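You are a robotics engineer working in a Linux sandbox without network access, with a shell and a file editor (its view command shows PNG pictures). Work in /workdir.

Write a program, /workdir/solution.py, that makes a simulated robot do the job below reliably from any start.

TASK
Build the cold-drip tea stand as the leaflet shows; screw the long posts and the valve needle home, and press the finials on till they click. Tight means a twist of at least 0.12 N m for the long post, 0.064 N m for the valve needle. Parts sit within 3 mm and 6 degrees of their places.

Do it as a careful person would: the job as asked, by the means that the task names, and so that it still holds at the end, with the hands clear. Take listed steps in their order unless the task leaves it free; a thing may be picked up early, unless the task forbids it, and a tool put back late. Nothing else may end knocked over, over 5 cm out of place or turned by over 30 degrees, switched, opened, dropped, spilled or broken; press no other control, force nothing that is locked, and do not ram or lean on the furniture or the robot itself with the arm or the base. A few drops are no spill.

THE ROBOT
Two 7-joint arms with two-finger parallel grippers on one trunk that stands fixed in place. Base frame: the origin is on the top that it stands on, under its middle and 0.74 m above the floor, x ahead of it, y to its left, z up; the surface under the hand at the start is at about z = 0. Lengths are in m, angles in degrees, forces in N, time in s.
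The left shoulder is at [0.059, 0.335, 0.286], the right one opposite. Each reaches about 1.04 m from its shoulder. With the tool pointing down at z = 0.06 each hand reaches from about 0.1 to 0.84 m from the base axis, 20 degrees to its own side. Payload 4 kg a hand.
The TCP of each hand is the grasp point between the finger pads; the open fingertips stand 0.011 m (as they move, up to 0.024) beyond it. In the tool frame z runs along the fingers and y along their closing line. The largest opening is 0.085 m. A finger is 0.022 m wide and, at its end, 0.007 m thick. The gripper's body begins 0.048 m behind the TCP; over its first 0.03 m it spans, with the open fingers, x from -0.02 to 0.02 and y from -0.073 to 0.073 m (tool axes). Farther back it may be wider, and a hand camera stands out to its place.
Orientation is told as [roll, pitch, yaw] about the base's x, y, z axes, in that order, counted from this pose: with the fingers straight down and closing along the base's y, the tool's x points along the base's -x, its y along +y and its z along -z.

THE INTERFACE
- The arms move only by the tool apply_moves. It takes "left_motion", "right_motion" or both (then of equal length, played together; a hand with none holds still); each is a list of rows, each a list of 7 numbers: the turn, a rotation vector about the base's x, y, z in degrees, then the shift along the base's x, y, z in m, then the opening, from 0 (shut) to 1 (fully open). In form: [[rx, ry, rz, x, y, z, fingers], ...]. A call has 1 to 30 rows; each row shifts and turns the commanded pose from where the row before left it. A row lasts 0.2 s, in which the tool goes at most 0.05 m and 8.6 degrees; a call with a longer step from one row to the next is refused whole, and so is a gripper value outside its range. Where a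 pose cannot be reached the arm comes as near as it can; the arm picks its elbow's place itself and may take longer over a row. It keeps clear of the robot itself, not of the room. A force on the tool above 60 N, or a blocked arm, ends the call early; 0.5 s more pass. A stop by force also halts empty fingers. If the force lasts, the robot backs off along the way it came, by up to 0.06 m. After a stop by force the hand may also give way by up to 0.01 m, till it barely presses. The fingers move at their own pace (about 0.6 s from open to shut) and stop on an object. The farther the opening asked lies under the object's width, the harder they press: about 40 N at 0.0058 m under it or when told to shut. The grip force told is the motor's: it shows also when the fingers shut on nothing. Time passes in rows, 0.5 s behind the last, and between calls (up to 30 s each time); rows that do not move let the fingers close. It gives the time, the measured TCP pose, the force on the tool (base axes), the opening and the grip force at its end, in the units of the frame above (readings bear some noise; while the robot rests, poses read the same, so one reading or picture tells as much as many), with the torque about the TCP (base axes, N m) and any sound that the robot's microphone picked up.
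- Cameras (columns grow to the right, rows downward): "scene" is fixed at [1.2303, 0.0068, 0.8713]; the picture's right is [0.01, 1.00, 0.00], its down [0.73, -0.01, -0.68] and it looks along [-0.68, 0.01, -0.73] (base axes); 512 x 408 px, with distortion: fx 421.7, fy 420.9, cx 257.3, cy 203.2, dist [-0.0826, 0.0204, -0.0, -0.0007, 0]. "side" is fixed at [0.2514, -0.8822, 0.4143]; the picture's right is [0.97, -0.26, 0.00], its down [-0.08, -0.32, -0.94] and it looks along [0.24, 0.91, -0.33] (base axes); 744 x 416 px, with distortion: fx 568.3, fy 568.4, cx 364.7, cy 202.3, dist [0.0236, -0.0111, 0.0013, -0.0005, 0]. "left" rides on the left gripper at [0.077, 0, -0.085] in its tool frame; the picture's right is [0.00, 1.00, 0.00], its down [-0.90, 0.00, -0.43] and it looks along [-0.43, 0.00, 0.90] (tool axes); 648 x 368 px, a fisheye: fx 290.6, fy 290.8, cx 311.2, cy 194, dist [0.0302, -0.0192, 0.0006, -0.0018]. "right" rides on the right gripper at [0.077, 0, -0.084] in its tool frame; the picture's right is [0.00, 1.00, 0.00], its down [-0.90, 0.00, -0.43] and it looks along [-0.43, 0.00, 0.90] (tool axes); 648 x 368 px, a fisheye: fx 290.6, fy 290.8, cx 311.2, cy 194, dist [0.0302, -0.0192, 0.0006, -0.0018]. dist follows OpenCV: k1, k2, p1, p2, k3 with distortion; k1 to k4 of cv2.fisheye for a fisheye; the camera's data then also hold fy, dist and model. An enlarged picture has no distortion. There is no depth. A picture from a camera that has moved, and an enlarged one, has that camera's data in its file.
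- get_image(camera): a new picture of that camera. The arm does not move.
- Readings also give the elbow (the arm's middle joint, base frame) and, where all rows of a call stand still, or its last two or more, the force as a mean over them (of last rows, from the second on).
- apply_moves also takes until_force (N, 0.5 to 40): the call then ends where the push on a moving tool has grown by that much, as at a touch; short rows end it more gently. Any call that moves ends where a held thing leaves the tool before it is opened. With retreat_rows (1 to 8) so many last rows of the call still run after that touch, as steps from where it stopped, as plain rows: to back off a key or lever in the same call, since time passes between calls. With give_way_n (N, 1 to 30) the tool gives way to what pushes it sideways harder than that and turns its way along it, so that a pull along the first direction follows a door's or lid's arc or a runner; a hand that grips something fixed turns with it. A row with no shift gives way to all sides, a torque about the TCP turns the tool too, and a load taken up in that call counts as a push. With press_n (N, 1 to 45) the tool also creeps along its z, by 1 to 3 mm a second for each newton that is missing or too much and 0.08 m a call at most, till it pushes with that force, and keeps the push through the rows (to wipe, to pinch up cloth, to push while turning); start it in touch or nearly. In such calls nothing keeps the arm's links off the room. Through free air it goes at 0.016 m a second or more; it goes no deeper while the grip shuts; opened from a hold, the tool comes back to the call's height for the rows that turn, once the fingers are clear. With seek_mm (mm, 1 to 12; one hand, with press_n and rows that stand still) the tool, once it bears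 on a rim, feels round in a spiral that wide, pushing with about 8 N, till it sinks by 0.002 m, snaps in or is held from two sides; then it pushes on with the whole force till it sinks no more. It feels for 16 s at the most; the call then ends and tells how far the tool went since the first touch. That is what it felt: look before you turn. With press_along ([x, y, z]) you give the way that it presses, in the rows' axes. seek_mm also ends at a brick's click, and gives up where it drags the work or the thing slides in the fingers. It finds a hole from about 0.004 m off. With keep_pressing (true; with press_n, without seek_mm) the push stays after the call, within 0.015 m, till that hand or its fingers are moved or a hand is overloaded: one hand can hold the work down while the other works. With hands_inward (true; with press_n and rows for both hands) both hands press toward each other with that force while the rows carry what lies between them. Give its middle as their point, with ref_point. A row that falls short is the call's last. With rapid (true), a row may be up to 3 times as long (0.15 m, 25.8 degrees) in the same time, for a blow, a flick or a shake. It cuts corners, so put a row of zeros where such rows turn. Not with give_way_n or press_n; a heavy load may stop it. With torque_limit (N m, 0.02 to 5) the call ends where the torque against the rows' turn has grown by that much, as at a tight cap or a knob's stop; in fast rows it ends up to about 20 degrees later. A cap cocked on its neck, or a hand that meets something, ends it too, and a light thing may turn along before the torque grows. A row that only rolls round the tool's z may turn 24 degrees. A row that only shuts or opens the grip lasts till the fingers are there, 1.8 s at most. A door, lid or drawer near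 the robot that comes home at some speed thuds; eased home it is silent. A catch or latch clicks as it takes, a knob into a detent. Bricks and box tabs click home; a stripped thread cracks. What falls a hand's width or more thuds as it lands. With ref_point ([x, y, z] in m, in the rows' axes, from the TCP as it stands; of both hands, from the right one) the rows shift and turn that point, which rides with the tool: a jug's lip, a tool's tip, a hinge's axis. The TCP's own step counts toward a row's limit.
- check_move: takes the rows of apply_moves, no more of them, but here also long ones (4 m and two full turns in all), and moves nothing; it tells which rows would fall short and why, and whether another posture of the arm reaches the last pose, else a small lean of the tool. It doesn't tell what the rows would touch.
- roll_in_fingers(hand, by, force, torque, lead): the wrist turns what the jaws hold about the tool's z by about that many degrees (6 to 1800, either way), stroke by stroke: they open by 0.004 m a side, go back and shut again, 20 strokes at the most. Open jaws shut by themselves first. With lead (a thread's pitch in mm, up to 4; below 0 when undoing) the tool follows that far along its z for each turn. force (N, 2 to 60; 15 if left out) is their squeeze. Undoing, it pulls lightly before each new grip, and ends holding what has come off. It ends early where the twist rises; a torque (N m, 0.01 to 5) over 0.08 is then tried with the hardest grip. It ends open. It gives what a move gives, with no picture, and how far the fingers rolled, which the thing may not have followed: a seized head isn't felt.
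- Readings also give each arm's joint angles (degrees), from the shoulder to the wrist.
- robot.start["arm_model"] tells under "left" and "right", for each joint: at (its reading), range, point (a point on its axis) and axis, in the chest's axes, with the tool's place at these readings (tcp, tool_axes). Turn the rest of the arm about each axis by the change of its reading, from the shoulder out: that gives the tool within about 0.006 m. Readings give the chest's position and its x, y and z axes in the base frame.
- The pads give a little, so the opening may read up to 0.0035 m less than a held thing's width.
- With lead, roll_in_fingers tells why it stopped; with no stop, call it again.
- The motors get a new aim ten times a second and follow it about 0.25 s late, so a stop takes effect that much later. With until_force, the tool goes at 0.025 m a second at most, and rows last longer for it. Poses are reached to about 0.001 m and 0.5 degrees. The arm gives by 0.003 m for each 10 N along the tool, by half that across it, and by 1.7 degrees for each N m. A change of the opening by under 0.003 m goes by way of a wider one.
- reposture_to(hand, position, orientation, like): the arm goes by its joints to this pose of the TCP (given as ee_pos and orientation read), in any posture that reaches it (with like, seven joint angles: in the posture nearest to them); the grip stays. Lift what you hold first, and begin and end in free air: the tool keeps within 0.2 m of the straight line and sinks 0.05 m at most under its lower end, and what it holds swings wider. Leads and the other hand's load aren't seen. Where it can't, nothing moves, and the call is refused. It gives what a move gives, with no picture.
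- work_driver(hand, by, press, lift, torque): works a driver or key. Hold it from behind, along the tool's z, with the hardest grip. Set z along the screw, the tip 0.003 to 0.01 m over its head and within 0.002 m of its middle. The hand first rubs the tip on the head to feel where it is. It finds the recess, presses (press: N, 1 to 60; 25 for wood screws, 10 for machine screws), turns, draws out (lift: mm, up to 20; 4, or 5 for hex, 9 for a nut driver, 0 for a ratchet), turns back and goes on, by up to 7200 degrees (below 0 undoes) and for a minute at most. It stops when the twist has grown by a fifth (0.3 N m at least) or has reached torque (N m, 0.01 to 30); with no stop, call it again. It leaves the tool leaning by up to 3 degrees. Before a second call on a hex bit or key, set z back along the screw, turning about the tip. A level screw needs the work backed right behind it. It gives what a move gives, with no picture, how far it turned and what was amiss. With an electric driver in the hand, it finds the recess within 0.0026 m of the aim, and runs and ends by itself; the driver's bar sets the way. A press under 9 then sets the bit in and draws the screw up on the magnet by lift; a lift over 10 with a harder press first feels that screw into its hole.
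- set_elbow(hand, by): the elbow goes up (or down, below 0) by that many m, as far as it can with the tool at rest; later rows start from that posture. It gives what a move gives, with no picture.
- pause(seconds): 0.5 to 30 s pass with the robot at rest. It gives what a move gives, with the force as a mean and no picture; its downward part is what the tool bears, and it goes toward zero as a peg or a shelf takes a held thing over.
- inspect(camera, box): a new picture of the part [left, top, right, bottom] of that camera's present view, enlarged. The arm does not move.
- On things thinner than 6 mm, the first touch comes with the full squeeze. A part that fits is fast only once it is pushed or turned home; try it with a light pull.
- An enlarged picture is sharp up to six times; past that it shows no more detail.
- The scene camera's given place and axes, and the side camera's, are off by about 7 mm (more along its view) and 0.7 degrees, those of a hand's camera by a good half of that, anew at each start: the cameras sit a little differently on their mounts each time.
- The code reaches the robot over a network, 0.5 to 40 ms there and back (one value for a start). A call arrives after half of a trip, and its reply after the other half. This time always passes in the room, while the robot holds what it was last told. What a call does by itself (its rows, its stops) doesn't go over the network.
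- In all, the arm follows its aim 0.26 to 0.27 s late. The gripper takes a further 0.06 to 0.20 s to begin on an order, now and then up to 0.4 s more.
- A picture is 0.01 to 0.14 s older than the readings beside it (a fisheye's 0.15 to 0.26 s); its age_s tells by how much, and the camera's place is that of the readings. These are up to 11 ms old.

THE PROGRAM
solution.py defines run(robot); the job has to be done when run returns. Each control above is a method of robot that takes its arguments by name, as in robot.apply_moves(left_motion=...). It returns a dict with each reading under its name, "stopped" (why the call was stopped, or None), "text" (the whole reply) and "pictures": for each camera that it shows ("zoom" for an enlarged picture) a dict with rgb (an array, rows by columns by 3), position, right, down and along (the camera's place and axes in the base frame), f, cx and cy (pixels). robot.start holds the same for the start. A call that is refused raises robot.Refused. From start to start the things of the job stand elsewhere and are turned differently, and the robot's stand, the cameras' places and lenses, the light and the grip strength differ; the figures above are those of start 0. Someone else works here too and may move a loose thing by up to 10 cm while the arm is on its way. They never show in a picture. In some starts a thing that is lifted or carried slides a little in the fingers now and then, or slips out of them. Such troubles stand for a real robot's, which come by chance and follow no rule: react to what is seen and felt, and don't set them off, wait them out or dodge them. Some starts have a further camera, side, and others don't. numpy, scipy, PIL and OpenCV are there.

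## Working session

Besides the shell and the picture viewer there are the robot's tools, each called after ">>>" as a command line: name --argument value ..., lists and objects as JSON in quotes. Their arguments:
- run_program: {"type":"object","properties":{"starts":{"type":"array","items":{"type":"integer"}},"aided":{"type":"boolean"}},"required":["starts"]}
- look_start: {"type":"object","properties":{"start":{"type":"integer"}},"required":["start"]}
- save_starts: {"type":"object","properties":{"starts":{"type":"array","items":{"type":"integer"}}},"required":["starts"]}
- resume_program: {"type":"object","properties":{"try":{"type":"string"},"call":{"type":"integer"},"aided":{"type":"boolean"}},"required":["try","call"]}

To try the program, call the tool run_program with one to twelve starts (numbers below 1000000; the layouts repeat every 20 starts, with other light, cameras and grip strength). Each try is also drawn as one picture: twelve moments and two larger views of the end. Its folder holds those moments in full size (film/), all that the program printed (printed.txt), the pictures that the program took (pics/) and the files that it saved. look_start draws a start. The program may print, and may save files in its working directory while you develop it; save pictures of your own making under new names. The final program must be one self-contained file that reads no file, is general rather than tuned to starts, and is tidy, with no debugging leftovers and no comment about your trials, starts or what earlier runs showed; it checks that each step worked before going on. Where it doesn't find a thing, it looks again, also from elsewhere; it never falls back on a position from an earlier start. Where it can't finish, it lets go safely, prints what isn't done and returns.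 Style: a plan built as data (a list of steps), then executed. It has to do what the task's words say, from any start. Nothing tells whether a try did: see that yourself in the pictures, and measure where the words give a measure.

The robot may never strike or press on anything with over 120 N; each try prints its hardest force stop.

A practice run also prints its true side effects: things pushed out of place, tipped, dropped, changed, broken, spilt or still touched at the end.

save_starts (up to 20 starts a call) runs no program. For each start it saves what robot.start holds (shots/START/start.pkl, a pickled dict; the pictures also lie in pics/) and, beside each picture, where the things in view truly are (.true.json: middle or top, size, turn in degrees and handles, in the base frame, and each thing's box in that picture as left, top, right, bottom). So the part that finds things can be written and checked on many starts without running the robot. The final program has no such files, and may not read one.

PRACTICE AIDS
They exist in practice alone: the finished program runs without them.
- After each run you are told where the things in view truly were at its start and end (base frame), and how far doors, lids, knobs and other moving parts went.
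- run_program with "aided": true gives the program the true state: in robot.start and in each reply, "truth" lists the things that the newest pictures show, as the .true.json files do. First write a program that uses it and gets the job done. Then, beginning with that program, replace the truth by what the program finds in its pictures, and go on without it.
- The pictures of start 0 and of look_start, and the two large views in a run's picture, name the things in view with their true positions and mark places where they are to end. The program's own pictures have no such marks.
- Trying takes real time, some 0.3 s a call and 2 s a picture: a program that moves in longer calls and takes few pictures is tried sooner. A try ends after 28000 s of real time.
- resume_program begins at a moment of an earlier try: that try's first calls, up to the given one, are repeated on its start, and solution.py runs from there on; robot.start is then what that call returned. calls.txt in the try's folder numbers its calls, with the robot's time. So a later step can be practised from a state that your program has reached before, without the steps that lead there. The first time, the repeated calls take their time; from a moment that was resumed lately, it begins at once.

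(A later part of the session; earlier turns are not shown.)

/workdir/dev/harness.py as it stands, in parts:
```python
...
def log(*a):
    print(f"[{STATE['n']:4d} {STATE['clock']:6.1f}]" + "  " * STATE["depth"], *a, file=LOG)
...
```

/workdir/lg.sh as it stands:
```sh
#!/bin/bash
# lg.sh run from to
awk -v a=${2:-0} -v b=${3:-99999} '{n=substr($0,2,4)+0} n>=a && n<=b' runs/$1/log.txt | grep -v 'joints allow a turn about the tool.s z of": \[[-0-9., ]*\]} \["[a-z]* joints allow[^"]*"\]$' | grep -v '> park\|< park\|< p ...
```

```bash
cd /workdir; W=220 ./lg.sh 017_start100 0 130 | head -190
```

```text
[ 0 0.0] > carry_out plinth@0,0
[ 0 0.0] > get_bearings list17
[ 1 2.4] apply L n9 d[ 0. 0. 74.6] -> [427.3 168.6 370.3] [-0.1 -0.1 0. ] w85.3 g0 F[ 0.1 -0.5 0.2] Tz0.00 
[ 2 4.5] apply R n8 d[ 0. 0. 63.4] -> [ 494.7 -225.4 371.3] [0. 0. 0.] w85.2 g0 F[ 0.3 0.3 -0.1] Tz-0.01 
[ 4 10.3] apply R n26 d[ -23.1 -229.1 21.7] -> [ 470.9 -455.6 392.9] [ -0.1 0.1 163.1] w85.2 g0 F[ 0.5 -0.3 -0.1] Tz0.01 
[ 6 16.4] apply L n26 d[-204.8 -57.6 -15.3] -> [223.4 110.1 354.3] [ -11.2 -9.8 -179. ] w85.3 g0 F[-0.3 0.2 -0.1] Tz-0.04 
[ 7 16.4] look left [200. 180. 0.] r1000 dist447 f324
[ 9 18.4] apply L n7 d[196.6 69.5 5.3] -> [419.7 182.3 359.8] [ -0.1 0. 179.9] w85.3 g0 F[-0.1 0.2 0.9] Tz-0.01 
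[ 10 18.4] look left [460. 180. 0.] r1000 dist447 f324
[ 12 20.1] apply L n6 d[170.6 21. -22.3] -> [590.5 200.5 338.6] [ 3.4 14.6 -179.6] w85.3 g0 F[0.1 0.4 0.2] Tz-0.01 
[ 13 20.1] look left [720. 180. 0.] r1000 dist447 f324
[ 15 22.6] apply L n9 d[-118.9 253.6 54.1] -> [468.5 456.2 391.4] [ 0.3 0.4 -162.8] w85.3 g0 F[ 0.1 0. -0.7] Tz0.01 
[ 17 25.9] apply R n12 d[-248.1 343.9 -37. ] -> [ 222.8 -109.9 354.1] [ 11.4 -9.9 178.8] w85.2 g0 F[-0.7 -0.1 -0.3] Tz0.00 
[ 18 25.9] look right [ 200. -180. 0.] r1000 dist446 f324
[ 20 28.0] apply R n7 d[196.5 -69.5 5.3] -> [ 421.1 -180.9 361.8] [ 0.2 0.1 -179.9] w85.2 g0 F[-0.5 -0.3 0.3] Tz0.03 
[ 21 28.0] look right [ 460. -180. 0.] r1000 dist449 f324
[ 23 29.8] apply R n6 d[170.6 -21. -22.3] -> [ 591.8 -202.8 338.7] [ -3.6 14.4 179.6] w85.2 g0 F[0.2 0. 0. ] Tz0.00 
[ 24 29.8] look right [ 720. -180. 0.] r1000 dist447 f324
[ 26 36.5] apply R n9 d[-119. -253.5 54.1] -> [ 471.4 -454.4 393.4] [ 0. 0.2 162.9] w85.2 g0 F[-0.3 -0.4 -0.8] Tz-0.02 
[ 28 39.6] apply L n13 d[ 2.8 -363.3 -66.8] -> [473.6 91.6 323.9] [ 0.3 0.1 107. ] w85.3 g0 F[ 0.1 -0.1 -0.6] Tz-0.01 
[ 29 39.6] look left [486. 53. 10.] r140 dist401 f790
[ 31 42.8] apply L n13 d[ -26.6 -49.9 -110. ] -> [447. 42. 213.2] [ -0.2 0.1 -163. ] w85.3 g0 F[-0.2 0. 0.5] Tz0.00 
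[ 32 42.8] look left [486. 53. 10.] r140 dist291 f569
[ 34 46.0] apply L n13 d[ 49.9 -26.6 20. ] -> [497.5 14.2 234.4] [ 0.1 0. -73. ] w85.3 g0 F[0.5 1. 0.2] Tz0.02 
[ 35 46.0] look left [486. 53. 10.] r140 dist312 f611
[ 35 46.0] fit calibrate q0.96 d [-0. -0. -0.] rot [ 0. -0. 0.]
[ 35 46.0] < calibrate . [view29,view32,view35] (486.1,53.0,10.0 h45.4) = (484.9,53.1,10.0 h45.1)
[ 35 46.0] mount [ -2.89 5.25 -10.18] [0.18 0.62 0.31]
[ 35 46.0] truth stand plinth [-0.9 -0.1 0.5] yaw 45.0 tilt 0 z [0.01, 0.037]
[ 35 46.0] < calibrate_on left plinth(486.1,53.0,10.0 h45.4)s1.00 [[0.400,-90],[0.290,0],[0.310,90]] = True
[ 37 49.5] apply L n13 d[-26.2 439.9 156.8] -> [469.7 453.4 391.3] [ 0.2 0.2 -162.8] w85.3 g0 F[-0.3 -0.2 -0.1] Tz-0.01 
[ 38 51.8] repos L n1 d[0 0 0] -> [471.6 454.3 391.8] [ 0. -0.2 -163.2] w85.3 g0 F[ 0.6 -0.3 1. ] Tz0.01 
[ 40 56.2] apply R n15 d[ 25. 545.8 -66.7] -> [497.6 90.8 325.4] [-0.1 0.1 72.9] w85.2 g0 F[ 0.4 -0.4 0.7] Tz-0.03 
[ 41 56.2] look right [485. 53. 10.] r140 dist402 f793
[ 43 60.2] apply R n13 d[ -50. -26.6 -110. ] -> [446.9 63.3 216.1] [ 0. -0.1 162.8] w85.2 g0 F[-0.2 0.3 0. ] Tz0.02 
[ 44 60.2] look right [485. 53. 10.] r140 dist293 f575
[ 46 63.4] apply R n13 d[ 26.6 -50. 20. ] -> [473.2 14.4 235.5] [ 0.1 0. -107.1] w85.2 g0 F[ 0. -0.5 -0.6] Tz0.01 
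[ 47 63.4] look right [485. 53. 10.] r140 dist312 f614
[ 47 63.4] fit calibrate q0.95 d [-0. -0. -0.] rot [-0. 0. 0.]
[ 47 63.4] < calibrate . [view41,view44,view47] (482.4,53.1,10.0 h45.1) = (484.5,52.7,10.0 h45.2)
[ 47 63.4] mount [ -0.45 1.4 -11.06] [-0.12 -0.2 -0.08]
[ 47 63.4] truth stand plinth [-0.5 0.3 0.5] yaw 45.0 tilt 0 z [0.01, 0.037]
[ 47 63.4] < calibrate_on right plinth(484.9,53.1,10.0 h45.1)s1.00 [[0.400,-90],[0.290,0],[0.310,90]] = True
[ 47 63.4] > take_stock list6
[ 47 63.4] > study shelf(433.7,-243.1,20.0 h42.3)s0.37
[ 49 88.6] apply R n11 d[ -51.2 -296.1 -95. ] -> [ 422. -282.5 142.2] [ 0.1 -0.1 -107.2] w85.2 g0 F[-1.2 0.1 -0.8] Tz-0.01 
[ 50 88.6] look right [ 434. -243. 25.] r139 dist216 f400
[ 52 91.2] apply R n10 d[43.6 14.2 0. ] -> [ 465.1 -267.5 140.9] [ 0. 0.1 -37.1] w85.2 g0 F[-0.7 -0.5 0. ] Tz0.00 
[ 53 91.2] look right [ 434. -243. 25.] r139 dist215 f399
[ 55 93.8] apply R n10 d[ 1.6 45.9 0. ] -> [ 466.2 -221.8 141. ] [ 0.1 0.1 33.1] w85.2 g0 F[-0.1 -0.6 -0.2] Tz0.02 
[ 56 93.8] look right [ 434. -243. 25.] r139 dist216 f399
[ 56 93.8] < study = None cpu2.1
[ 56 93.8] found shelf(433.4,-243.2,20.0 h45.2)s0.74 tilt0
[ 56 93.8] truth stand shelf [-0.4 0.2 -0. ] yaw 45.0 tilt 0 z [0.02, 0.03]
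[ 56 93.8] > study finial(258.7,-177.9,30.4 z=(-0.078,-0.359,-0.930) h74.9)s0.42
[ 58 98.4] apply R n10 d[-175.8 61.6 -3.9] -> [ 291. -159.8 136.6] [ 0.1 0.1 33.1] w85.2 g0 F[-0.4 -0.2 -0.3] Tz0.00 
[ 59 98.4] look right [ 258. -181. 21.] r55 dist215 f1100
[ 61 105.2] apply R n30 d[-34.5 13.9 48.6] -> [ 257.5 -144.8 185. ] [ 0. 0.2 158. ] w85.2 g0 F[ 0.2 -0.7 0. ] Tz0.04 
[ 62 107.3] apply R n8 d[-8. 3.3 11.4] -> [ 249.9 -141.6 196.7] [ -0.1 0.1 102.8] w85.2 g0 F[-0.7 0.3 0. ] Tz0.00 
[ 63 107.3] look right [ 258. -181. 21.] r55 dist274 f1389
[ 65 109.9] apply R n10 d[-30.7 -34.1 0. ] -> [ 218.7 -176.3 197. ] [ -0.1 0.1 172.8] w85.2 g0 F[0.4 0.1 0.1] Tz0.00 
[ 66 109.9] look right [ 258. -181. 21.] r55 dist274 f1393
[ 66 109.9] < study = None
[ 66 109.9] found finial(256.2,-181.6,10.0 h0.0)s0.90 tilt0
[ 66 109.9] truth brass finial [-0.2 0.6 0. ] yaw -144.0 tilt 0 z [0.01, 0.03]
[ 66 109.9] < take_stock = None cpu21.1
[ 66 109.9] plinth(484.5,52.7,10.0 h45.2)s1.00 tilt0
[ 66 109.9] long post(251.2,-81.2,10.0 h-0.2)s0.75 tilt0
[ 66 109.9] long post(201.9,-130.4,10.0 h-0.4)s0.56 tilt0
[ 66 109.9] coaster(802.1,95.9,10.0 h-0.3)s0.53 tilt0
[ 66 109.9] beaker(550.9,-105.9,10.0 h0.1)s0.42 tilt0
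[ 66 109.9] shelf(371.2,-180.1,20.0 h45.3)s0.49 tilt0
[ 66 109.9] dripper(556.3,208.2,10.0 h-0.0)s0.56 tilt0
[ 66 109.9] strainer(795.6,308.4,-0.0 h-0.2)s0.74 tilt0
[ 66 109.9] spreader(674.6,53.7,10.0 h-0.0)s0.68 tilt0
[ 66 109.9] short post(420.5,130.6,10.0 h-0.0)s0.62 tilt0
[ 66 109.9] short post(172.4,-102.9,10.0 h-0.3)s0.49 tilt0
[ 66 109.9] shelf(433.4,-243.2,20.0 h45.2)s0.74 tilt0
[ 66 109.9] finial(132.0,-159.5,-0.0 h-0.0)s0.58 tilt0
[ 66 109.9] finial(256.2,-181.6,10.0 h0.0)s0.90 tilt0
[ 66 109.9] tank(658.6,209.1,10.0 h-0.2)s0.54 tilt0
[ 66 109.9] needle(771.7,227.4,10.1 z=(-0.006,-0.038,0.999) h0.0)s0.71 tilt2
[ 66 109.9] lid(724.8,385.4,-0.0 h0.1)s0.61 tilt0
[ 66 109.9] < get_bearings = None cpu30.6
[ 66 109.9] > lay_plinth 
[ 68 113.8] apply R n15 d[ 254.6 191. -101.1] -> [473.3 16.4 93.4] [ 0.1 -0.1 -107.1] w85.2 g0 F[-0.3 -0.2 -0.2] Tz0.00 
[ 69 113.8] look right [484. 53. 10.] r140 dist183 f329
[ 71 117.0] apply R n13 d[-26.6 50. -0. ] -> [447. 66.5 95.8] [ -0.1 -0.1 162.9] w85.2 g0 F[ 0.4 -1.8 0.2] Tz-0.02 
[ 72 117.0] look right [484. 53. 10.] r140 dist186 f333
[ 74 120.3] apply R n13 d[50. 26.6 0. ] -> [497.3 92.8 94.5] [ 0. 0. 72.9] w85.2 g0 F[ 0.7 -0.5 -0.2] Tz0.03 
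[ 75 120.3] look right [484. 53. 10.] r140 dist184 f330
[ 75 120.3] fit calibrate q0.91 d [ 0. -0. 0.] rot [ 0. -0. 0.]
[ 75 120.3] < calibrate . [view69,view72,view75] (484.5,52.7,10.0 h45.2) = (484.6,52.6,10.0 h45.3)
[ 75 120.3] mount [ 0.13 1.72 -10.55] [-0.04 -0.27 -0.14]
[ 75 120.3] truth stand plinth [-0.6 0.4 0.5] yaw 45.0 tilt 0 z [0.01, 0.037]
[ 75 120.3] < calibrate_on right plinth(484.5,52.7,10.0 h45.2)s1.00 [[0.170,90],[0.170,0],[0.170,-90]] = True
[ 77 125.0] apply R n19 d[ -24.6 -545.4 296.7] -> [ 474.5 -452.9 391.8] [ -0.1 0.2 163. ] w85.2 g0 F[ 0.3 -0.1 0.5] Tz0.02 
[ 79 129.0] apply L n17 d[ 24.6 -440.3 -296.8] -> [495.8 15.8 95.8] [ 0.2 -0.1 -73. ] w85.3 g0 F[1. 0.2 0. ] Tz0.01 
[ 80 129.0] look left [485. 53. 10.] r140 dist186 f333
[ 82 132.2] apply L n13 d[-49.9 26.6 -0. ] -> [445.4 40.2 94.5] [ 0.1 0.1 -163.2] w85.3 g0 F[-0.5 0.2 -0.5] Tz-0.02 
[ 83 132.2] look left [485. 53. 10.] r140 dist185 f330
[ 85 135.4] apply L n13 d[26.6 49.9 0. ] -> [472.6 90.6 93.6] [ 0. 0. 107.] w85.3 g0 F[ 0.1 -0.1 -0.5] Tz0.01 
[ 86 135.4] look left [485. 53. 10.] r140 dist184 f328
[ 86 135.4] fit calibrate q0.93 d [0. 0. 0.] rot [-0. 0. 0.]
[ 86 135.4] < calibrate . [view80,view83,view86] (484.6,52.6,10.0 h45.3) = (484.9,53.0,10.0 h45.1)
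[ 86 135.4] mount [-1.44 5.43 -9.69] [0.24 0.39 0.29]
[ 86 135.4] truth stand plinth [-0.9 -0. 0.5] yaw 45.0 tilt 0 z [0.01, 0.037]
[ 86 135.4] < calibrate_on left plinth(484.6,52.6,10.0 h45.3)s1.00 [[0.170,90],[0.170,0],[0.170,-90]] = True
[ 86 135.4] < lay_plinth = plinth(484.9,53.0,10.0 h45.1)s1.00
[ 86 135.4] < carry_out = True cpu31.5
[ 86 135.4] > carry_out long post@75,16
[ 86 135.4] > fetch job(st0 m0 t0)
[ 86 135.4] < choose_grasp [long post(251.2,-81.2,10.0 h-0.2)s0.75,long post(201.9,-130.4,10.0 h-0.4)s0.56] [0] list24 0.029 = [left,long post(251.2,-81.2,10.0 h-0.2)s0.75,Grasp(t0 o40 held(0.0,0.0,91.2 z=(0.000,0.000,-1
[ 86 135.4] > pick left long post(251.2,-81.2,10.0 h-0.2)s0.75 Grasp(t0 o40 held(0.0,0.0,91.2 z=(0.000,0.000,-1.000) h180.0))
[ 88 139.5] apply L n14 d[-221.7 -172. 71.2] -> [249.7 -79.9 165.9] [ 0. 0. 93.7] w40.7 g0 F[2. 0. 0.] Tz0.00 
[ 89 139.5] look left [251. -81. 70.] r81 dist206 f735
[ 89 139.5] fit confirm q1.00 d [-0.2 0.4 -0. ] rot [-0. 0. -0.1]
[ 89 139.5] < confirm left long post(251.2,-81.2,10.0 h-0.2)s0.75 = True
[ 89 139.5] truth long post [-1. -0.2 0. ] yaw 45.0 tilt 0 z [0.01, 0.13]
[ 90 142.8] apply L n13 d[ 2.3 -0.9 -64.7] {'until_force': 4.0} -> [252.6 -82.2 101.2] [ 0. 0. 93.7] w40.7 g0 F[0.3 1. 0.3] Tz0.00 
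[ 91 143.7] apply L n2 d[ 0.6 -1.4 -0. ] -> [252.8 -83. 101.1] [ 0.3 -0.3 93.7] w21.9 g43 F[-1.9 1. 1.6] Tz0.01 
[ 92 145.9] apply L n8 d[ 0. 0. 65.] -> [254. -83.9 166.6] [ 0. 0. 93.7] w21.9 g43 F[ 0.9 0.1 -0.5] Tz0.01 
[ 92 145.9] > insert job(st0 m0 t0)
[ 94 150.1] apply L n18 d[285.5 226.1 -20.1] -> [538.2 143.3 145.2] [ 0.3 -0.4 90.1] w21.9 g42 F[-1. 0.1 -0.5] Tz0.00 
[ 95 150.1] look left [538. 106. 102.] r110 dist144 f324
[ 95 150.1] fit measure_load q0.70 d [ 0.3 -0.2 -0.1] rot [-0.1 -0.1 -0. ]
[ 95 150.1] held (-1.5,-0.6,91.3 z=(-0.007,0.007,-1.000) h179.9)
[ 95 150.1] truth long post [-0.2 -0.4 0.1] yaw 41.0 tilt 1 z [0.054, 0.175]
[ 95 150.1] < hover left list24 0.025 = [(537.9,106.1,30.0 h90.1),view95]
[ 95 150.1] fit measure_stand q0.92 d [ 0.2 -0.3 -0. ] rot [-0. 0. 0.]
[ 95 150.1] < measure_seat job(st0 m1 t0) view95 (538.3,145.5,53.9 z=(-0.002,-0.000,1.000) h90.2) = (538.0,105.9,30.0 h45.1)
[ 96 152.5] apply L n9 d[ 0. -40.2 0.1] {'until_force': 4.0} -> [538.2 101.3 147.4] [ 0.3 -0.3 90.1] w21.9 g42 F[-0.7 0.2 -1.2] Tz0.02 
[ 97 153.7] apply L n3 d[ -0.1 2.4 -14.1] {'until_force': 4.0} -> [539. 104.9 132.4] [ 0.3 -0.4 90.1] w21.9 g43 F[ 0. -0.1 0. ] Tz-0.02 
[ 98 155.6] apply L n8 d[ -0.4 -0.6 -15.6] {'until_force': 4.0} -> [537.7 104.5 121.2] [ 0.2 -0.4 90.1] w21.9 g43 F[-2.3 2.7 -0.3] Tz-0.01 STOP  7 (left hand)
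[ 98 155.6] < insert = None
[ 98 155.6] > screw_home job(st2 m0 t0)
[ 98 155.6] < room_to_turn left long post(538.0,105.9,30.0 h90.2)s0.75 (537.9,106.7,121.2 z=(0.000,-0.000,-1.000) h-89.9) = [-296,296]
[ 99 156.8] apply L n2 d[0. 0. 0.] -> [538.4 103.9 121.4] [ 0.7 -0.4 90.1] w34.3 g0 F[-0.4 -0.2 0.2] Tz0.02 
[ 100 159.3] apply L n8 d[0.2 2.2 0. ] {'rapid': True} -> [538.7 106.1 121.1] [ 0.4 -0.1 -125.8] w34.3 g0 F[ 0.4 -0.1 -0.3] Tz-0.01 
[ 101 160.3] apply L n2 d[ 0.8 -0.6 -0.1] -> [537.9 106.6 121.5] [ 0.3 -0.1 -125.7] w21.8 g43 F[-2.2 1.9 0.8] Tz0.01 
[ 102 167.1] apply L n30 d[0. 0. 0.] {'press_n': np.float64(10.0), 'torque_limit': 0.17} -> [537.1 105.6 120.8] [ 0.1 -0.1 26.6] w21.8 g43 F[-6.4 2.2 10.2] Tz0.02 
[ 102 167.1] < twist 208 8 10.000 0.170 = [207.701,False]
[ 103 168.0] apply L n2 d[0. 0. 6.] -> [539. 105.4 120.8] [ 0.1 -0.1 26.6] w34.6 g0 F[ 0.9 -0.2 0.7] Tz-0.01 
[ 104 172.6] apply L n13 d[0.8 1.1 0.4] {'rapid': True} -> [539.8 107. 122.1] [ 0. -0.1 -91.8] w34.6 g0 F[ 0.1 -0.2 -0.1] Tz-0.01 
[ 105 173.5] apply L n2 d[1.9 0.3 0.9] -> [538.2 106.6 122.3] [ -0.4 -0.1 -92.2] w21.4 g43 F[-7.5 1.9 2. ] Tz0.02 
[ 106 180.3] apply L n30 d[0. 0. 0.] {'press_n': np.float64(10.0), 'torque_limit': 0.17} -> [538.2 104.9 121.6] [ 0.1 -0.1 60. ] w21.4 g43 F[-10. 0.9 10.4] Tz0.00 
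[ 106 180.3] < twist 208 8 10.000 0.170 = [207.798,False]
[ 107 181.8] apply L n2 d[0. 0. 6.] -> [541.5 107. 122.8] [-0.3 -0.2 59.8] w33.5 g0 F[ 0.8 -0.8 0.2] Tz0.03 
[ 108 185.7] apply L n11 d[-0.3 1.8 -0.4] {'rapid': True} -> [541.6 108.4 122.3] [ -0.5 0.2 -90.1] w33.5 g0 F[ 0. 0.3 -0.3] Tz-0.02 
[ 109 186.7] apply L n2 d[3.7 1.7 1.1] -> [540.8 109.7 123.2] [ -1.2 0.1 -90.2] w21.5 g43 F[-10.1 0.2 3.8] Tz-0.05 
[ 110 193.5] apply L n30 d[0. 0. 0.] {'press_n': np.float64(10.0), 'torque_limit': 0.17} -> [539.7 105.5 122.1] [ 0.3 0.5 61.8] w21.5 g42 F[-11.1 -4.3 10.8] Tz0.03 
[ 110 193.5] < twist 208 8 10.000 0.170 = [208.006,False]
[ 111 194.4] apply L n2 d[0. 0. 6.] -> [545.6 110.4 123.2] [ 0.5 0.1 61.8] w33.3 g0 F[-0.1 -0.4 -0.2] Tz-0.02 
[ 112 198.6] apply L n11 d[-7.7 -3.7 -2. ] {'rapid': True} -> [536.7 106.9 120.4] [ -0.1 0. -83.2] w33.3 g0 F[ 0.8 -0.3 -0.3] Tz-0.01 
[ 113 199.5] apply L n2 d[-1.2 0.2 -0.8] -> [539.5 107.8 120.9] [ 0.4 0. -83.1] w21.9 g43 F[7.1 0. 0.9] Tz0.05 
[ 114 206.3] apply L n30 d[0. 0. 0.] {'press_n': np.float64(10.0), 'torque_limit': 0.17} -> [539.7 108.9 120.4] [-0.5 -0.1 69.1] w21.9 g43 F[ 3.3 3.4 10.4] Tz-0.04 
[ 114 206.3] < twist 208 8 10.000 0.170 = [207.800,False]
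[ 115 207.8] apply L n2 d[0. 0. 6.] -> [535.8 106.5 119.2] [-0.1 0.1 68.7] w34.5 g0 F[ 0.3 -0.1 0.3] Tz-0.03 
[ 116 211.9] apply L n11 d[-1.8 -2.2 0.8] {'rapid': True} -> [533.6 104.1 120.6] [ 0.4 0.1 -81.9] w34.5 g0 F[0.7 0.3 0.3] Tz-0.02 
[ 117 212.9] apply L n2 d[-4.3 -2.6 -0.6] -> [535.1 106.9 121.6] [ 0.7 0.4 -81.7] w21.7 g43 F[9.6 7.6 2.3] Tz-0.03 
[ 118 219.7] apply L n30 d[0. 0. 0.] {'press_n': np.float64(10.0), 'torque_limit': 0.17} -> [537.6 108.1 120.8] [-0.5 -0.7 70.6] w21.7 g43 F[8.3 8.6 8.9] Tz0.03 
[ 118 219.7] < twist 208 8 10.000 0.170 = [207.700,False]
[ 119 220.7] apply L n2 d[0. 0. 6.] -> [530.1 102.1 120.4] [-0.2 -0.2 69.8] w33.2 g0 F[ 0. -0.2 -0.4] Tz-0.01 
[ 120 224.6] apply L n11 d[7.8 4.6 0.8] {'rapid': True} -> [537.5 105.9 120.7] [ 0.3 0. -85.3] w33.2 g0 F[ 0.9 1. -0.5] Tz0.00 
[ 121 225.6] apply L n2 d[-0.4 -0.8 -0.5] -> [536.4 105.9 120.9] [ 0.1 0.1 -85.3] w21.7 g43 F[-2.7 0.6 2.3] Tz0.00 
[ 122 232.4] apply L n30 d[0. 0. 0.] {'press_n': np.float64(10.0), 'torque_limit': 0.17} -> [536.5 103.8 120. ] [-0.1 0.1 66.5] w21.7 g42 F[-5.2 -1.3 10.9] Tz0.07 
[ 122 232.4] < twist 208 8 10.000 0.170 = [208.200,False]
[ 123 233.3] apply L n2 d[0. 0. 6.] -> [537.6 105.9 121.1] [-0.1 0.1 66.5] w34.4 g0 F[ 0.1 -0.1 0.7] Tz0.00 
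[ 124 237.3] apply L n11 d[1.4 2.9 1.2] {'rapid': True} -> [538.5 108.8 121. ] [ -0.1 -0.1 -87.4] w34.4 g0 F[0.2 0.1 0.2] Tz0.02 
[ 125 238.2] apply L n2 d[ 0.6 2.1 -0.2] -> [537.1 108.6 121.3] [ -0.3 -0.2 -87.6] w22.0 g43 F[-3.8 -2.4 1.4] Tz0.01 
[ 126 245.4] apply L n30 d[0. 0. 0.] {'press_n': np.float64(10.0), 'torque_limit': 0.17} -> [535.9 102.7 120.3] [-0.1 0.5 64.5] w21.6 g42 F[0.3 0. 0.3] Tz-0.01 STOP  30 (left hand): the torque grew by the amount asked; t
[ 126 245.4] < twist 208 8 10.000 0.170 = [207.900,True]
[ 127 246.8] apply L n2 d[0. 0. 0.] -> [535.9 102.6 120.3] [-0.1 0.5 64.5] w33.2 g0 F[-0.7 -0.4 0.8] Tz-0.01 
[ 128 250.9] apply L n11 d[2. 4. 0.9] {'rapid': True} -> [537.9 106.2 121.2] [ 0.1 0.1 -81.4] w33.2 g0 F[0.2 0.2 0.6] Tz-0.01 
[ 129 251.9] apply L n2 d[-0. -0.5 0. ] -> [537.1 105.8 121.3] [ 0. 0.1 -81.4] w21.7 g43 F[-2.2 0.8 0.5] Tz0.00 
[ 130 253.7] apply L n30 d[0. 0. 0.] {'press_n': np.float64(10.0), 'torque_limit': 0.17} -> [537.2 105.9 121.3] [ 0. 0. -84.7] w21.7 g43 F[-1.2 -0.4 0.8] Tz-0.16 STOP  7 (left hand): the torque grew by the amount asked; 
[ 130 253.7] < twist 208 3 10.000 0.170 = [3.300,True]
[ 130 253.7] < screw_home = None
[ 130 253.7] > check_fit job(st4 m0 t1458)
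 File "solution.py", line 2278, in run
 try: _run(Logged(robot))
 ~~~~^^^^^^^^^^^^^^^
 File "solution.py", line 2128, in run
 if not builder.carry_out(step):
 ~~~~~~~~~~~~~~~~~^^^^^^
 File "solution.py", line 2260, in carry_out
 ok = _carry_out(s, step)
 File "solution.py", line 2198, in g
 try: r = f(*a, **kw)
 ~^^^^^^^^^^
```

```bash
cd /workdir && cat > dev/cmd2.py <<'E'
import re,sys,glob,numpy as np
np.set_printoptions(precision=1,suppress=True,linewidth=200)
def calls(run):
    cmd={}
    for l in open(f'/workdir/runs/{run}/log.txt'):
        m=re.match(r'\[ *(\d+) +([\d.]+)\] *(apply|repos) (\w) n(\d+) d\[(.*?)\] *(\{.*\})? *-> \[(.*?)\] \[(.*?)\] w([\d.]+) g(\d+) F\[(.*?)\] Tz(\S+) ?(.*)',l)
        if not m: continue
        n,t,kind,h,rows,d,opt,p,o,w,g,F,tz,stop=m.groups(); V=lambda s:np.array(s.split(),float); d,p,F=V(d),V(p),V(F); opt=opt or ''
        if h not in cmd or kind=='repos' or stop or 'seek' in opt: 
            cmd[h]=p.copy(); known=bool(stop) and 'STOP' in stop; cmd[h+'k']=known; yield dict(n=int(n),h=h,d=d,opt=opt,err=None,p=p,F=F,rows=int(rows),stop=stop,w=float(w),g=int(g),o=V(o)); continue
        cmd[h]=cmd[h]+d
        if 'press_n' in opt: cmd[h][2]=p[2]-6
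        yield dict(n=int(n),h=h,d=d,opt=opt,err=p-cmd[h] if cmd[h+'k'] else None,p=p,F=F,rows=int(rows),stop=stop,w=float(w),g=int(g),o=V(o))
if __name__=='__main__':
    a,b=int(sys.argv[2]),int(sys.argv[3])
    for c in calls(sys.argv[1]):
        if a<=c['n']<=b: print(c['n'],c['h'],f"n{c['rows']:2d}",'d',c['d'],c['opt'][2:9],'err',c['err'],'F',c['F'],'g',c['g'],'yaw',c['o'][2],c['stop'][:12])
E
python3 dev/cmd2.py 017_start108 85 215
```

```text
85 L n 2 d [-1.4 -2.4  0.8]  err [2.2 1.  1.5] F [4.3 2.8 0. ] g 37 yaw -91.8 
86 L n30 d [0. 0. 0.] press_n err [3.6 5.9 6. ] F [ 2.2 11.2  9.5] g 36 yaw 60.5 
87 L n 2 d [0. 0. 6.]  err [ 0.5 -1.9  1.2] F [ 0.4 -0.6  0.1] g 0 yaw 60.0 
88 L n11 d [ 2.6  5.9 -2.9] rapid': err [ 0.3 -0.8  1.2] F [ 0.3 -1.5  0.3] g 0 yaw -81.7 
89 L n 2 d [-0.2  1.1  0. ]  err [ 0.  -1.6  1.4] F [ 0.7 -1.2  0.2] g 36 yaw -81.7 
90 L n30 d [0. 0. 0.] press_n err [ 0.2 -3.7  6. ] F [-3.5 -4.9 10.2] g 36 yaw 70.4 
91 L n 2 d [0. 0. 6.]  err [ 0.7 -1.8  0. ] F [0.  1.2 0.4] g 0 yaw 70.4 
92 L n11 d [0.5 0.7 0.5] rapid': err [-0.4 -0.9  0.3] F [0.2 0.9 0. ] g 0 yaw -71.8 
93 L n 2 d [-0.6  2.8  0.3]  err [-0.8 -3.1  0.5] F [ 0.  -2.6 -0.5] g 36 yaw -71.9 
94 L n30 d [0. 0. 0.] press_n err [-0.4 -8.5  6. ] F [ -2.9 -11.    9.9] g 36 yaw 79.9 
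95 L n 2 d [0. 0. 6.]  err [-0.3 -0.7  1.2] F [ 1.  -0.2  0.9] g 0 yaw 80.3 
96 L n11 d [ 1.1 -5.8 -1.2] rapid': err [-0.3 -0.4  0.4] F [1.1 0.6 0.1] g 0 yaw -67.2 
97 L n 2 d [ 0.   0.3 -0.8]  err [-0.6 -1.1  1.3] F [-0.3  1.2  2.4] g 36 yaw -67.3 
98 L n30 d [0. 0. 0.] press_n err [-0.7  0.2  6. ] F [-1.8  2.4  8.6] g 36 yaw 84.8 
99 L n 2 d [0. 0. 6.]  err [-0.4 -2.1  0.9] F [ 0.7 -0.5 -0.5] g 0 yaw 84.8 
100 L n11 d [ 0.4 -1.2  1.3] rapid': err [-0.1 -0.8  1.6] F [ 0.2 -0.1  0. ] g 0 yaw -67.7 
101 L n 2 d [ 0.6 -1.   1.6]  err [-0.7 -0.2  0.4] F [-1.2  2.4  0.9] g 36 yaw -67.7 
102 L n30 d [0. 0. 0.] press_n err [-0.8  3.1  6. ] F [-5.4  7.4  9.5] g 36 yaw 84.4 
103 L n 2 d [0. 0. 6.]  err [-0.5 -0.9  1.1] F [-0.7  0.4 -0.1] g 0 yaw 84.0 
104 L n11 d [-0.5 -1.9 -0.9] rapid': err [-0.3 -1.2  0.4] F [0.4 0.2 0.4] g 0 yaw -74.3 
105 L n 2 d [ 0.5 -4.3  0.4]  err [0.3 1.3 1.1] F [0.3 5.4 0.3] g 36 yaw -74.5 
106 L n30 d [0. 0. 0.] press_n err None F [-1.4 -0.8  0. ] g 36 yaw 98.8 STOP stopped
107 L n 2 d [0. 0. 0.]  err [0.4 0.1 0.1] F [-1.  -0.3 -0.7] g 0 yaw 98.8 
108 L n10 d [-7.2 -2.7 -0.6] rapid': err [0.4 0.6 0.9] F [2.4 0.1 0.3] g 1 yaw -70.1 
109 L n 2 d [0.4 0.6 0.9]  err [2.7 2.5 0.7] F [6.3 3.7 1.7] g 35 yaw -69.9 
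110 L n30 d [0. 0. 0.] press_n err None F [ 2.1 -0.1 -0.7] g 36 yaw -78.2 STOP stopped
111 L n 2 d [0. 0. 0.]  err [ 0.   0.  -0.1] F [ 0.2 -0.3 -0.7] g 0 yaw -77.7 
112 L n11 d [ 0.  0. 95.]  err [0.  0.8 0.7] F [ 0.1 -0.6  0.2] g 0 yaw -77.7 
114 L n 3 d [  3.8 -42.9   5. ]  err [-0.5  0.4  0.3] F [ 0.   0.  -0.6] g 0 yaw -77.7 
117 L n12 d [-30.1 315.8 166.9]  err [ 2.4 -0.1  0.5] F [ 0.1  0.4 -0.4] g 0 yaw -162.7 
118 L n 1 d [0. 0. 0.]  err None F [-1.1 -0.1  0.3] g 0 yaw -163.0 
120 R n11 d [ -87.7  204.3 -225.6]  err None F [ 0.5 -0.1  0.3] g 0 yaw 155.5 
122 R n15 d [ -4.    2.7 -66.5] until_f err None F [-0.6  0.  -0.1] g 0 yaw 155.8 
123 R n 2 d [-1.4  0.3 -0.4]  err None F [0.7 0.4 0.3] g 36 yaw 155.8 
124 R n 8 d [ 0.  0. 65.]  err None F [ 0.2 -0.1  0. ] g 36 yaw 155.8 
126 R n16 d [ 61.2 291.  -19.5]  err None F [-0.2  0.  -0.4] g 37 yaw 159.5 
128 R n 9 d [ 39.1 -13.5  -0. ] until_f err None F [-0.3  0.  -1.2] g 36 yaw 159.5 
129 R n 3 d [  1.8  -1.  -13.5] until_f err None F [-0.3  0.  -1.1] g 36 yaw 159.5 
130 R n 9 d [ -0.4  -0.3 -16.2] until_f err None F [-0.8  0.6 -0.8] g 36 yaw 159.5 STOP stopped
131 R n 5 d [0. 0. 0.] press_n err [ 0.8 -0.6  6. ] F [-1.8  0.7  8.1] g 36 yaw 159.5 
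132 R n 5 d [0. 0. 0.] press_n err None F [0.5 1.  0.3] g 36 yaw 159.4 STOP stopped
133 R n 2 d [0. 0. 0.]  err [ 0.   0.  -0.1] F [-0.1 -0.3 -0.5] g 0 yaw 159.4 
134 R n 9 d [ 2.7 -0.9  0. ] rapid': err [-0.2 -0.3 -0.7] F [0.9 0.7 0.7] g 0 yaw -28.9 
135 R n 2 d [-0.2 -0.3 -0.7]  err [0.3 0.1 0.1] F [1.9 0.5 0.5] g 36 yaw -29.0 
136 R n30 d [0. 0. 0.] press_n err [0.4 0.3 6. ] F [-0.9  0.5  9. ] g 36 yaw 123.4 
137 R n 2 d [0. 0. 6.]  err [ 0.3 -0.6  0.2] F [0.5 0.1 0.2] g 0 yaw 123.4 
138 R n11 d [-0.2  0.   1.4] rapid': err [ 0.8 -0.6  0.3] F [-0.5  0.   0. ] g 0 yaw -22.9 
139 R n 2 d [ 0.4 -0.9  0.3]  err [0.6 0.7 0.2] F [2.5 4.5 0. ] g 36 yaw -22.9 
140 R n30 d [0. 0. 0.] press_n err [0.2 1.5 6. ] F [-2.5  1.4  8.4] g 36 yaw 129.2 
141 R n 2 d [0. 0. 6.]  err [-0.3 -1.6 -0.3] F [-0.2  0.9 -0.2] g 0 yaw 129.1 
142 R n11 d [-0.2 -0.3  0.2] rapid': err [-0.4 -1.1 -1. ] F [0.3 0.5 0.7] g 0 yaw -19.6 
143 R n 2 d [-0.6 -2.6 -1. ]  err [0.5 2.4 0.8] F [ 4.   7.  -0.5] g 36 yaw -19.6 
144 R n30 d [0. 0. 0.] press_n err [0.2 2.4 6. ] F [1.2 2.  8.9] g 35 yaw 132.1 
145 R n 2 d [0. 0. 6.]  err [-0.3 -0.4 -1.2] F [0.3 0.1 0.3] g 0 yaw 132.1 
146 R n11 d [0.6 1.7 1.1] rapid': err [-1.  -1.2 -1.4] F [-0.1 -0.1 -0.2] g 0 yaw -17.2 
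147 R n 2 d [-1.2 -3.6 -1.4]  err [-0.1  1.9  0. ] F [3.9 6.3 0.3] g 36 yaw -17.3 
148 R n30 d [0. 0. 0.] press_n err [1.4 0.9 6. ] F [0.7 1.5 9.7] g 36 yaw 134.7 
149 R n 2 d [0. 0. 6.]  err [-1.  -0.4 -1.9] F [ 0.7 -0.1 -0.9] g 0 yaw 134.6 
150 R n11 d [-0.   5.1  2.5] rapid': err [-0.8 -1.7 -1.8] F [ 0.1 -0.3  0.3] g 0 yaw -21.2 
151 R n 2 d [-2.2 -2.6 -1.8]  err [ 0.4  0.  -0.3] F [2.7 2.8 1.1] g 35 yaw -21.2 
152 R n30 d [0. 0. 0.] press_n err [ 4.6 -2.9  6. ] F [ 4.5 -3.7  8.7] g 36 yaw 130.8 
153 R n 2 d [0. 0. 6.]  err [-0.7 -1.6 -1.5] F [-0.3 -0.4 -0.2] g 0 yaw 130.7 
154 R n11 d [-1.   6.4  2.9] rapid': err [-0.7 -1.5 -2.2] F [1.5 0.3 0.5] g 0 yaw -21.2 
155 R n 2 d [-5.3  1.4 -2.2]  err [ 2.7 -6.   0.2] F [ 3.5 -6.5  4.3] g 36 yaw -21.7 
156 R n30 d [0. 0. 0.] press_n err [  5.9 -11.6   6. ] F [  3.1 -15.3  12.3] g 36 yaw 130.4 
157 R n 2 d [0. 0. 6.]  err [-0.3 -1.6  0.3] F [ 0.9  0.2 -0.1] g 0 yaw 130.8 
158 R n11 d [10.2 -2.7  2.3] rapid': err [-0.4 -1.1 -0.2] F [ 0.1  0.3 -0.5] g 0 yaw -22.0 
159 R n 2 d [-0.1  0.5 -0.5]  err [-1.8 -6.5  0.6] F [ -6.4 -10.7   4.2] g 36 yaw -21.9 
160 R n30 d [0. 0. 0.] press_n err [-3.   2.4  6. ] F [-5.4  3.3  8.6] g 36 yaw 130.6 
161 R n 2 d [0. 0. 6.]  err [-0.2 -1.6  0.2] F [0.  0.7 0.3] g 0 yaw 129.9 
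162 R n11 d [ 2.8 -4.5  1. ] rapid': err [-0.1 -1.2  0.2] F [0.6 0.2 0. ] g 0 yaw -23.1 
163 R n 2 d [ 2.9 -3.6  0.2]  err [-1.5  3.3  0.3] F [ 0.6  8.1 -0.4] g 36 yaw -23.4 
164 R n30 d [0. 0. 0.] press_n err None F [-1.2  0.8  0.1] g 36 yaw -40.1 STOP stopped
165 R n 2 d [0. 0. 0.]  err [0.1 0.  0. ] F [0.3 0.1 0. ] g 0 yaw -40.1 
166 R n 3 d [-3.5  3.7 -0.4] rapid': err [ 0.6  0.4 -0.2] F [-0.5 -0.4 -0.3] g 0 yaw 3.2 
167 R n 2 d [ 0.6  0.4 -0.2]  err [-0.1 -0.6  0.1] F [-0.2 -2.3  0.5] g 36 yaw 3.2 
168 R n30 d [0. 0. 0.] press_n err None F [-0.8 -0.7 -0.1] g 36 yaw 1.9 STOP stopped
169 R n 2 d [0. 0. 0.]  err [ 0.1 -0.1  0. ] F [-0.4  0.1  0.6] g 0 yaw 1.9 
170 R n11 d [ 0.   0.  98.6]  err [-0.8 -0.1  0.8] F [ 0.5 -0.2 -0.7] g 0 yaw 1.9 
172 R n 3 d [40.3  1.5  5. ]  err [-0.6  0.3  0.1] F [0.6 0.2 0.3] g 0 yaw 1.9 
175 R n26 d [ -52.7 -483.2  166.8]  err [0.3 0.4 1.9] F [ 0.   0.3 -0.1] g 0 yaw 162.9 
176 R n 1 d [0. 0. 0.]  err None F [ 0.   0.7 -0.1] g 0 yaw 163.1 
178 L n16 d [ 165.5 -368.6 -293.1]  err None F [0.8 0.1 0.8] g 0 yaw -117.4 
180 L n14 d [ -5.1   0.1 -63.5] until_f err None F [ 0.5  0.3 -0.3] g 0 yaw -117.4 
181 L n 2 d [-3.7  0.1  1. ]  err None F [ 0.  -0.4 -0.2] g 36 yaw -117.4 
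182 L n 8 d [ 0.  0. 65.]  err None F [-0.8 -0.3  0.6] g 35 yaw -117.4 
184 L n15 d [-134.8   11.6  -27.3]  err None F [ 0.2  0.3 -0.1] g 35 yaw -67.7 
185 L n 1 d [ 5.9  0.6 -2.1]  err None F [ 0.5 -0.3  0.2] g 35 yaw -67.4 
187 L n 1 d [-0.8 -0.5 -0.2] until_f err None F [-0.5  1.  -0.3] g 35 yaw -67.4 
188 L n 3 d [ -1.1   0.  -12.3] until_f err None F [-0.7  1.   0. ] g 36 yaw -67.4 
189 L n 7 d [ -0.   0. -12.] until_f err None F [0.9 0.9 1.4] g 35 yaw -67.4 STOP stopped
190 L n 2 d [0. 0. 0.]  err [ 0.   0.  -0.1] F [-0.3  0.5  0.2] g 0 yaw -67.4 
191 L n 7 d [ 0.  0. 54.]  err [ 0.  -0.6 -0.3] F [-0.3 -0.2  0.3] g 0 yaw -67.4 
193 L n 3 d [-19.9 -17.9  68.5]  err [ 1.1 -0.7  1.5] F [ 0.3 -0.1 -0.4] g 0 yaw -68.2 
196 L n15 d [173.7 -76.6 -46. ]  err [-1.4  0.1 -1. ] F [-0.2  0.3  1.2] g 0 yaw -61.8 
198 L n13 d [ -2.3   0.5 -63.8] until_f err [-1.3  0.1 -0.5] F [ 0.2 -0.1 -0.3] g 0 yaw -61.3 
199 L n 2 d [ 0.1 -0.   0.5]  err [-1.   0.5 -0.2] F [-0.6  0.2  0.9] g 36 yaw -61.3 
200 L n 8 d [ 0.  0. 65.]  err [-0.5  1.   0.1] F [-0.4  0.6 -0.8] g 36 yaw -61.3 
202 L n13 d [-146.9   78.7  -18.5]  err [-0.1  0.1 -0.5] F [ 0.1  0.5 -1. ] g 35 yaw -67.2 
204 L n 5 d [-7.8 18.9 -0.5] until_f err [-1.3  0.7 -0.2] F [-0.8 -0.1 -1.1] g 36 yaw -67.2 
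205 L n 3 d [ -0.1  -0.6 -13.8] until_f err [-1.1 -0.  -0.4] F [-0.5  0.2 -0.9] g 36 yaw -67.3 
206 L n 5 d [-0.1  0.3 -8.9] until_f err None F [-0.3 -0.3 -0.2] g 36 yaw -67.3 STOP stopped
207 L n 2 d [0. 0. 0.]  err [0.8 0.4 0.3] F [-0.2 -1.2  0.1] g 0 yaw -67.3 
208 L n 9 d [ 0.   0.  76.3]  err [ 0.5  0.4 -0.7] F [ 0.1  0.1 -1.2] g 0 yaw -67.3 
210 L n 3 d [ -3.  -27.7  10.5]  err [-0.4 -0.3 -0.3] F [0.1 0.1 0.1] g 0 yaw -68.3 
213 L n15 d [-18.5 380.8 209.4]  err [-1.   0.6  0.1] F [-0.2  0.4 -0.2] g 0 yaw -162.7 
215 R n14 d [  69.7  289.1 -289.6]  err None F [-0.3 -1.1 -0.6] g 0 yaw 89.8 
```

```bash
cd /workdir && grep -h "extra" runs/017_start*/log.txt | sed 's/^\[[^]]*\] *//' | sed 's/[0-9.]\+/N/g' | cut -c1-330 | sort | uniq -c | sort -rn | head -20; grep -h "STOP" runs/017_start*/log.txt | sed 's/.*STOP//' | sed 's/[0-9.]\+/N/g' | sed 's/left\|right/H/' | cut -c1-330 | sort | uniq -c | sort -rn | head -20
```

```text
      9 extra {'heard': 'snap'} ['heard: snap']
      4 extra {'the left tool went since the first touch': [-N, N, -N]} ['the left tool went since the first touch: [-N, N, -N]']
      2 extra {'the left tool went since the first touch': [N, -N, -N]} ['the left tool went since the first touch: [N, -N, -N]']
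      2 extra {'heard': 'thud'} ['heard: thud']
      1 extra {'the right tool went since the first touch': [N, -N, -N]} ['the right tool went since the first touch: [N, -N, -N]']
      1 extra {'the right tool went since the first touch': [-N, N, -N]} ['the right tool went since the first touch: [-N, N, -N]']
      1 extra {'the left tool went since the first touch': [N, N, -N]} ['the left tool went since the first touch: [N, N, -N]']
      1 extra {'the left tool went since the first touch': [-N, -N, -N]} ['the left tool went since the first touch: [-N, -N, -N]']
      1 extra {'stops so far': N} ['stops so far: N']
      1 extra {'heard': 'thud, thud'} ['heard: thud, thud']
    122  stopped in row N (H hand): the force on the tool changed by as much as was asked; the commanded pose now lies on the row's line, as far along as the tool got
     41  stopped in row N (H hand): the torque grew by the amount asked; the commanded pose is now the measured one
      5  stopped in row N (H hand): it sank and bears again, or is held from two sides; the commanded pose is now the measured one
      3  stopped in row N (H hand): the held thing left the tool; the commanded pose is now the measured one
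      1  stopped in row N (H hand): the arm was blocked; the commanded pose is now the measured one
```

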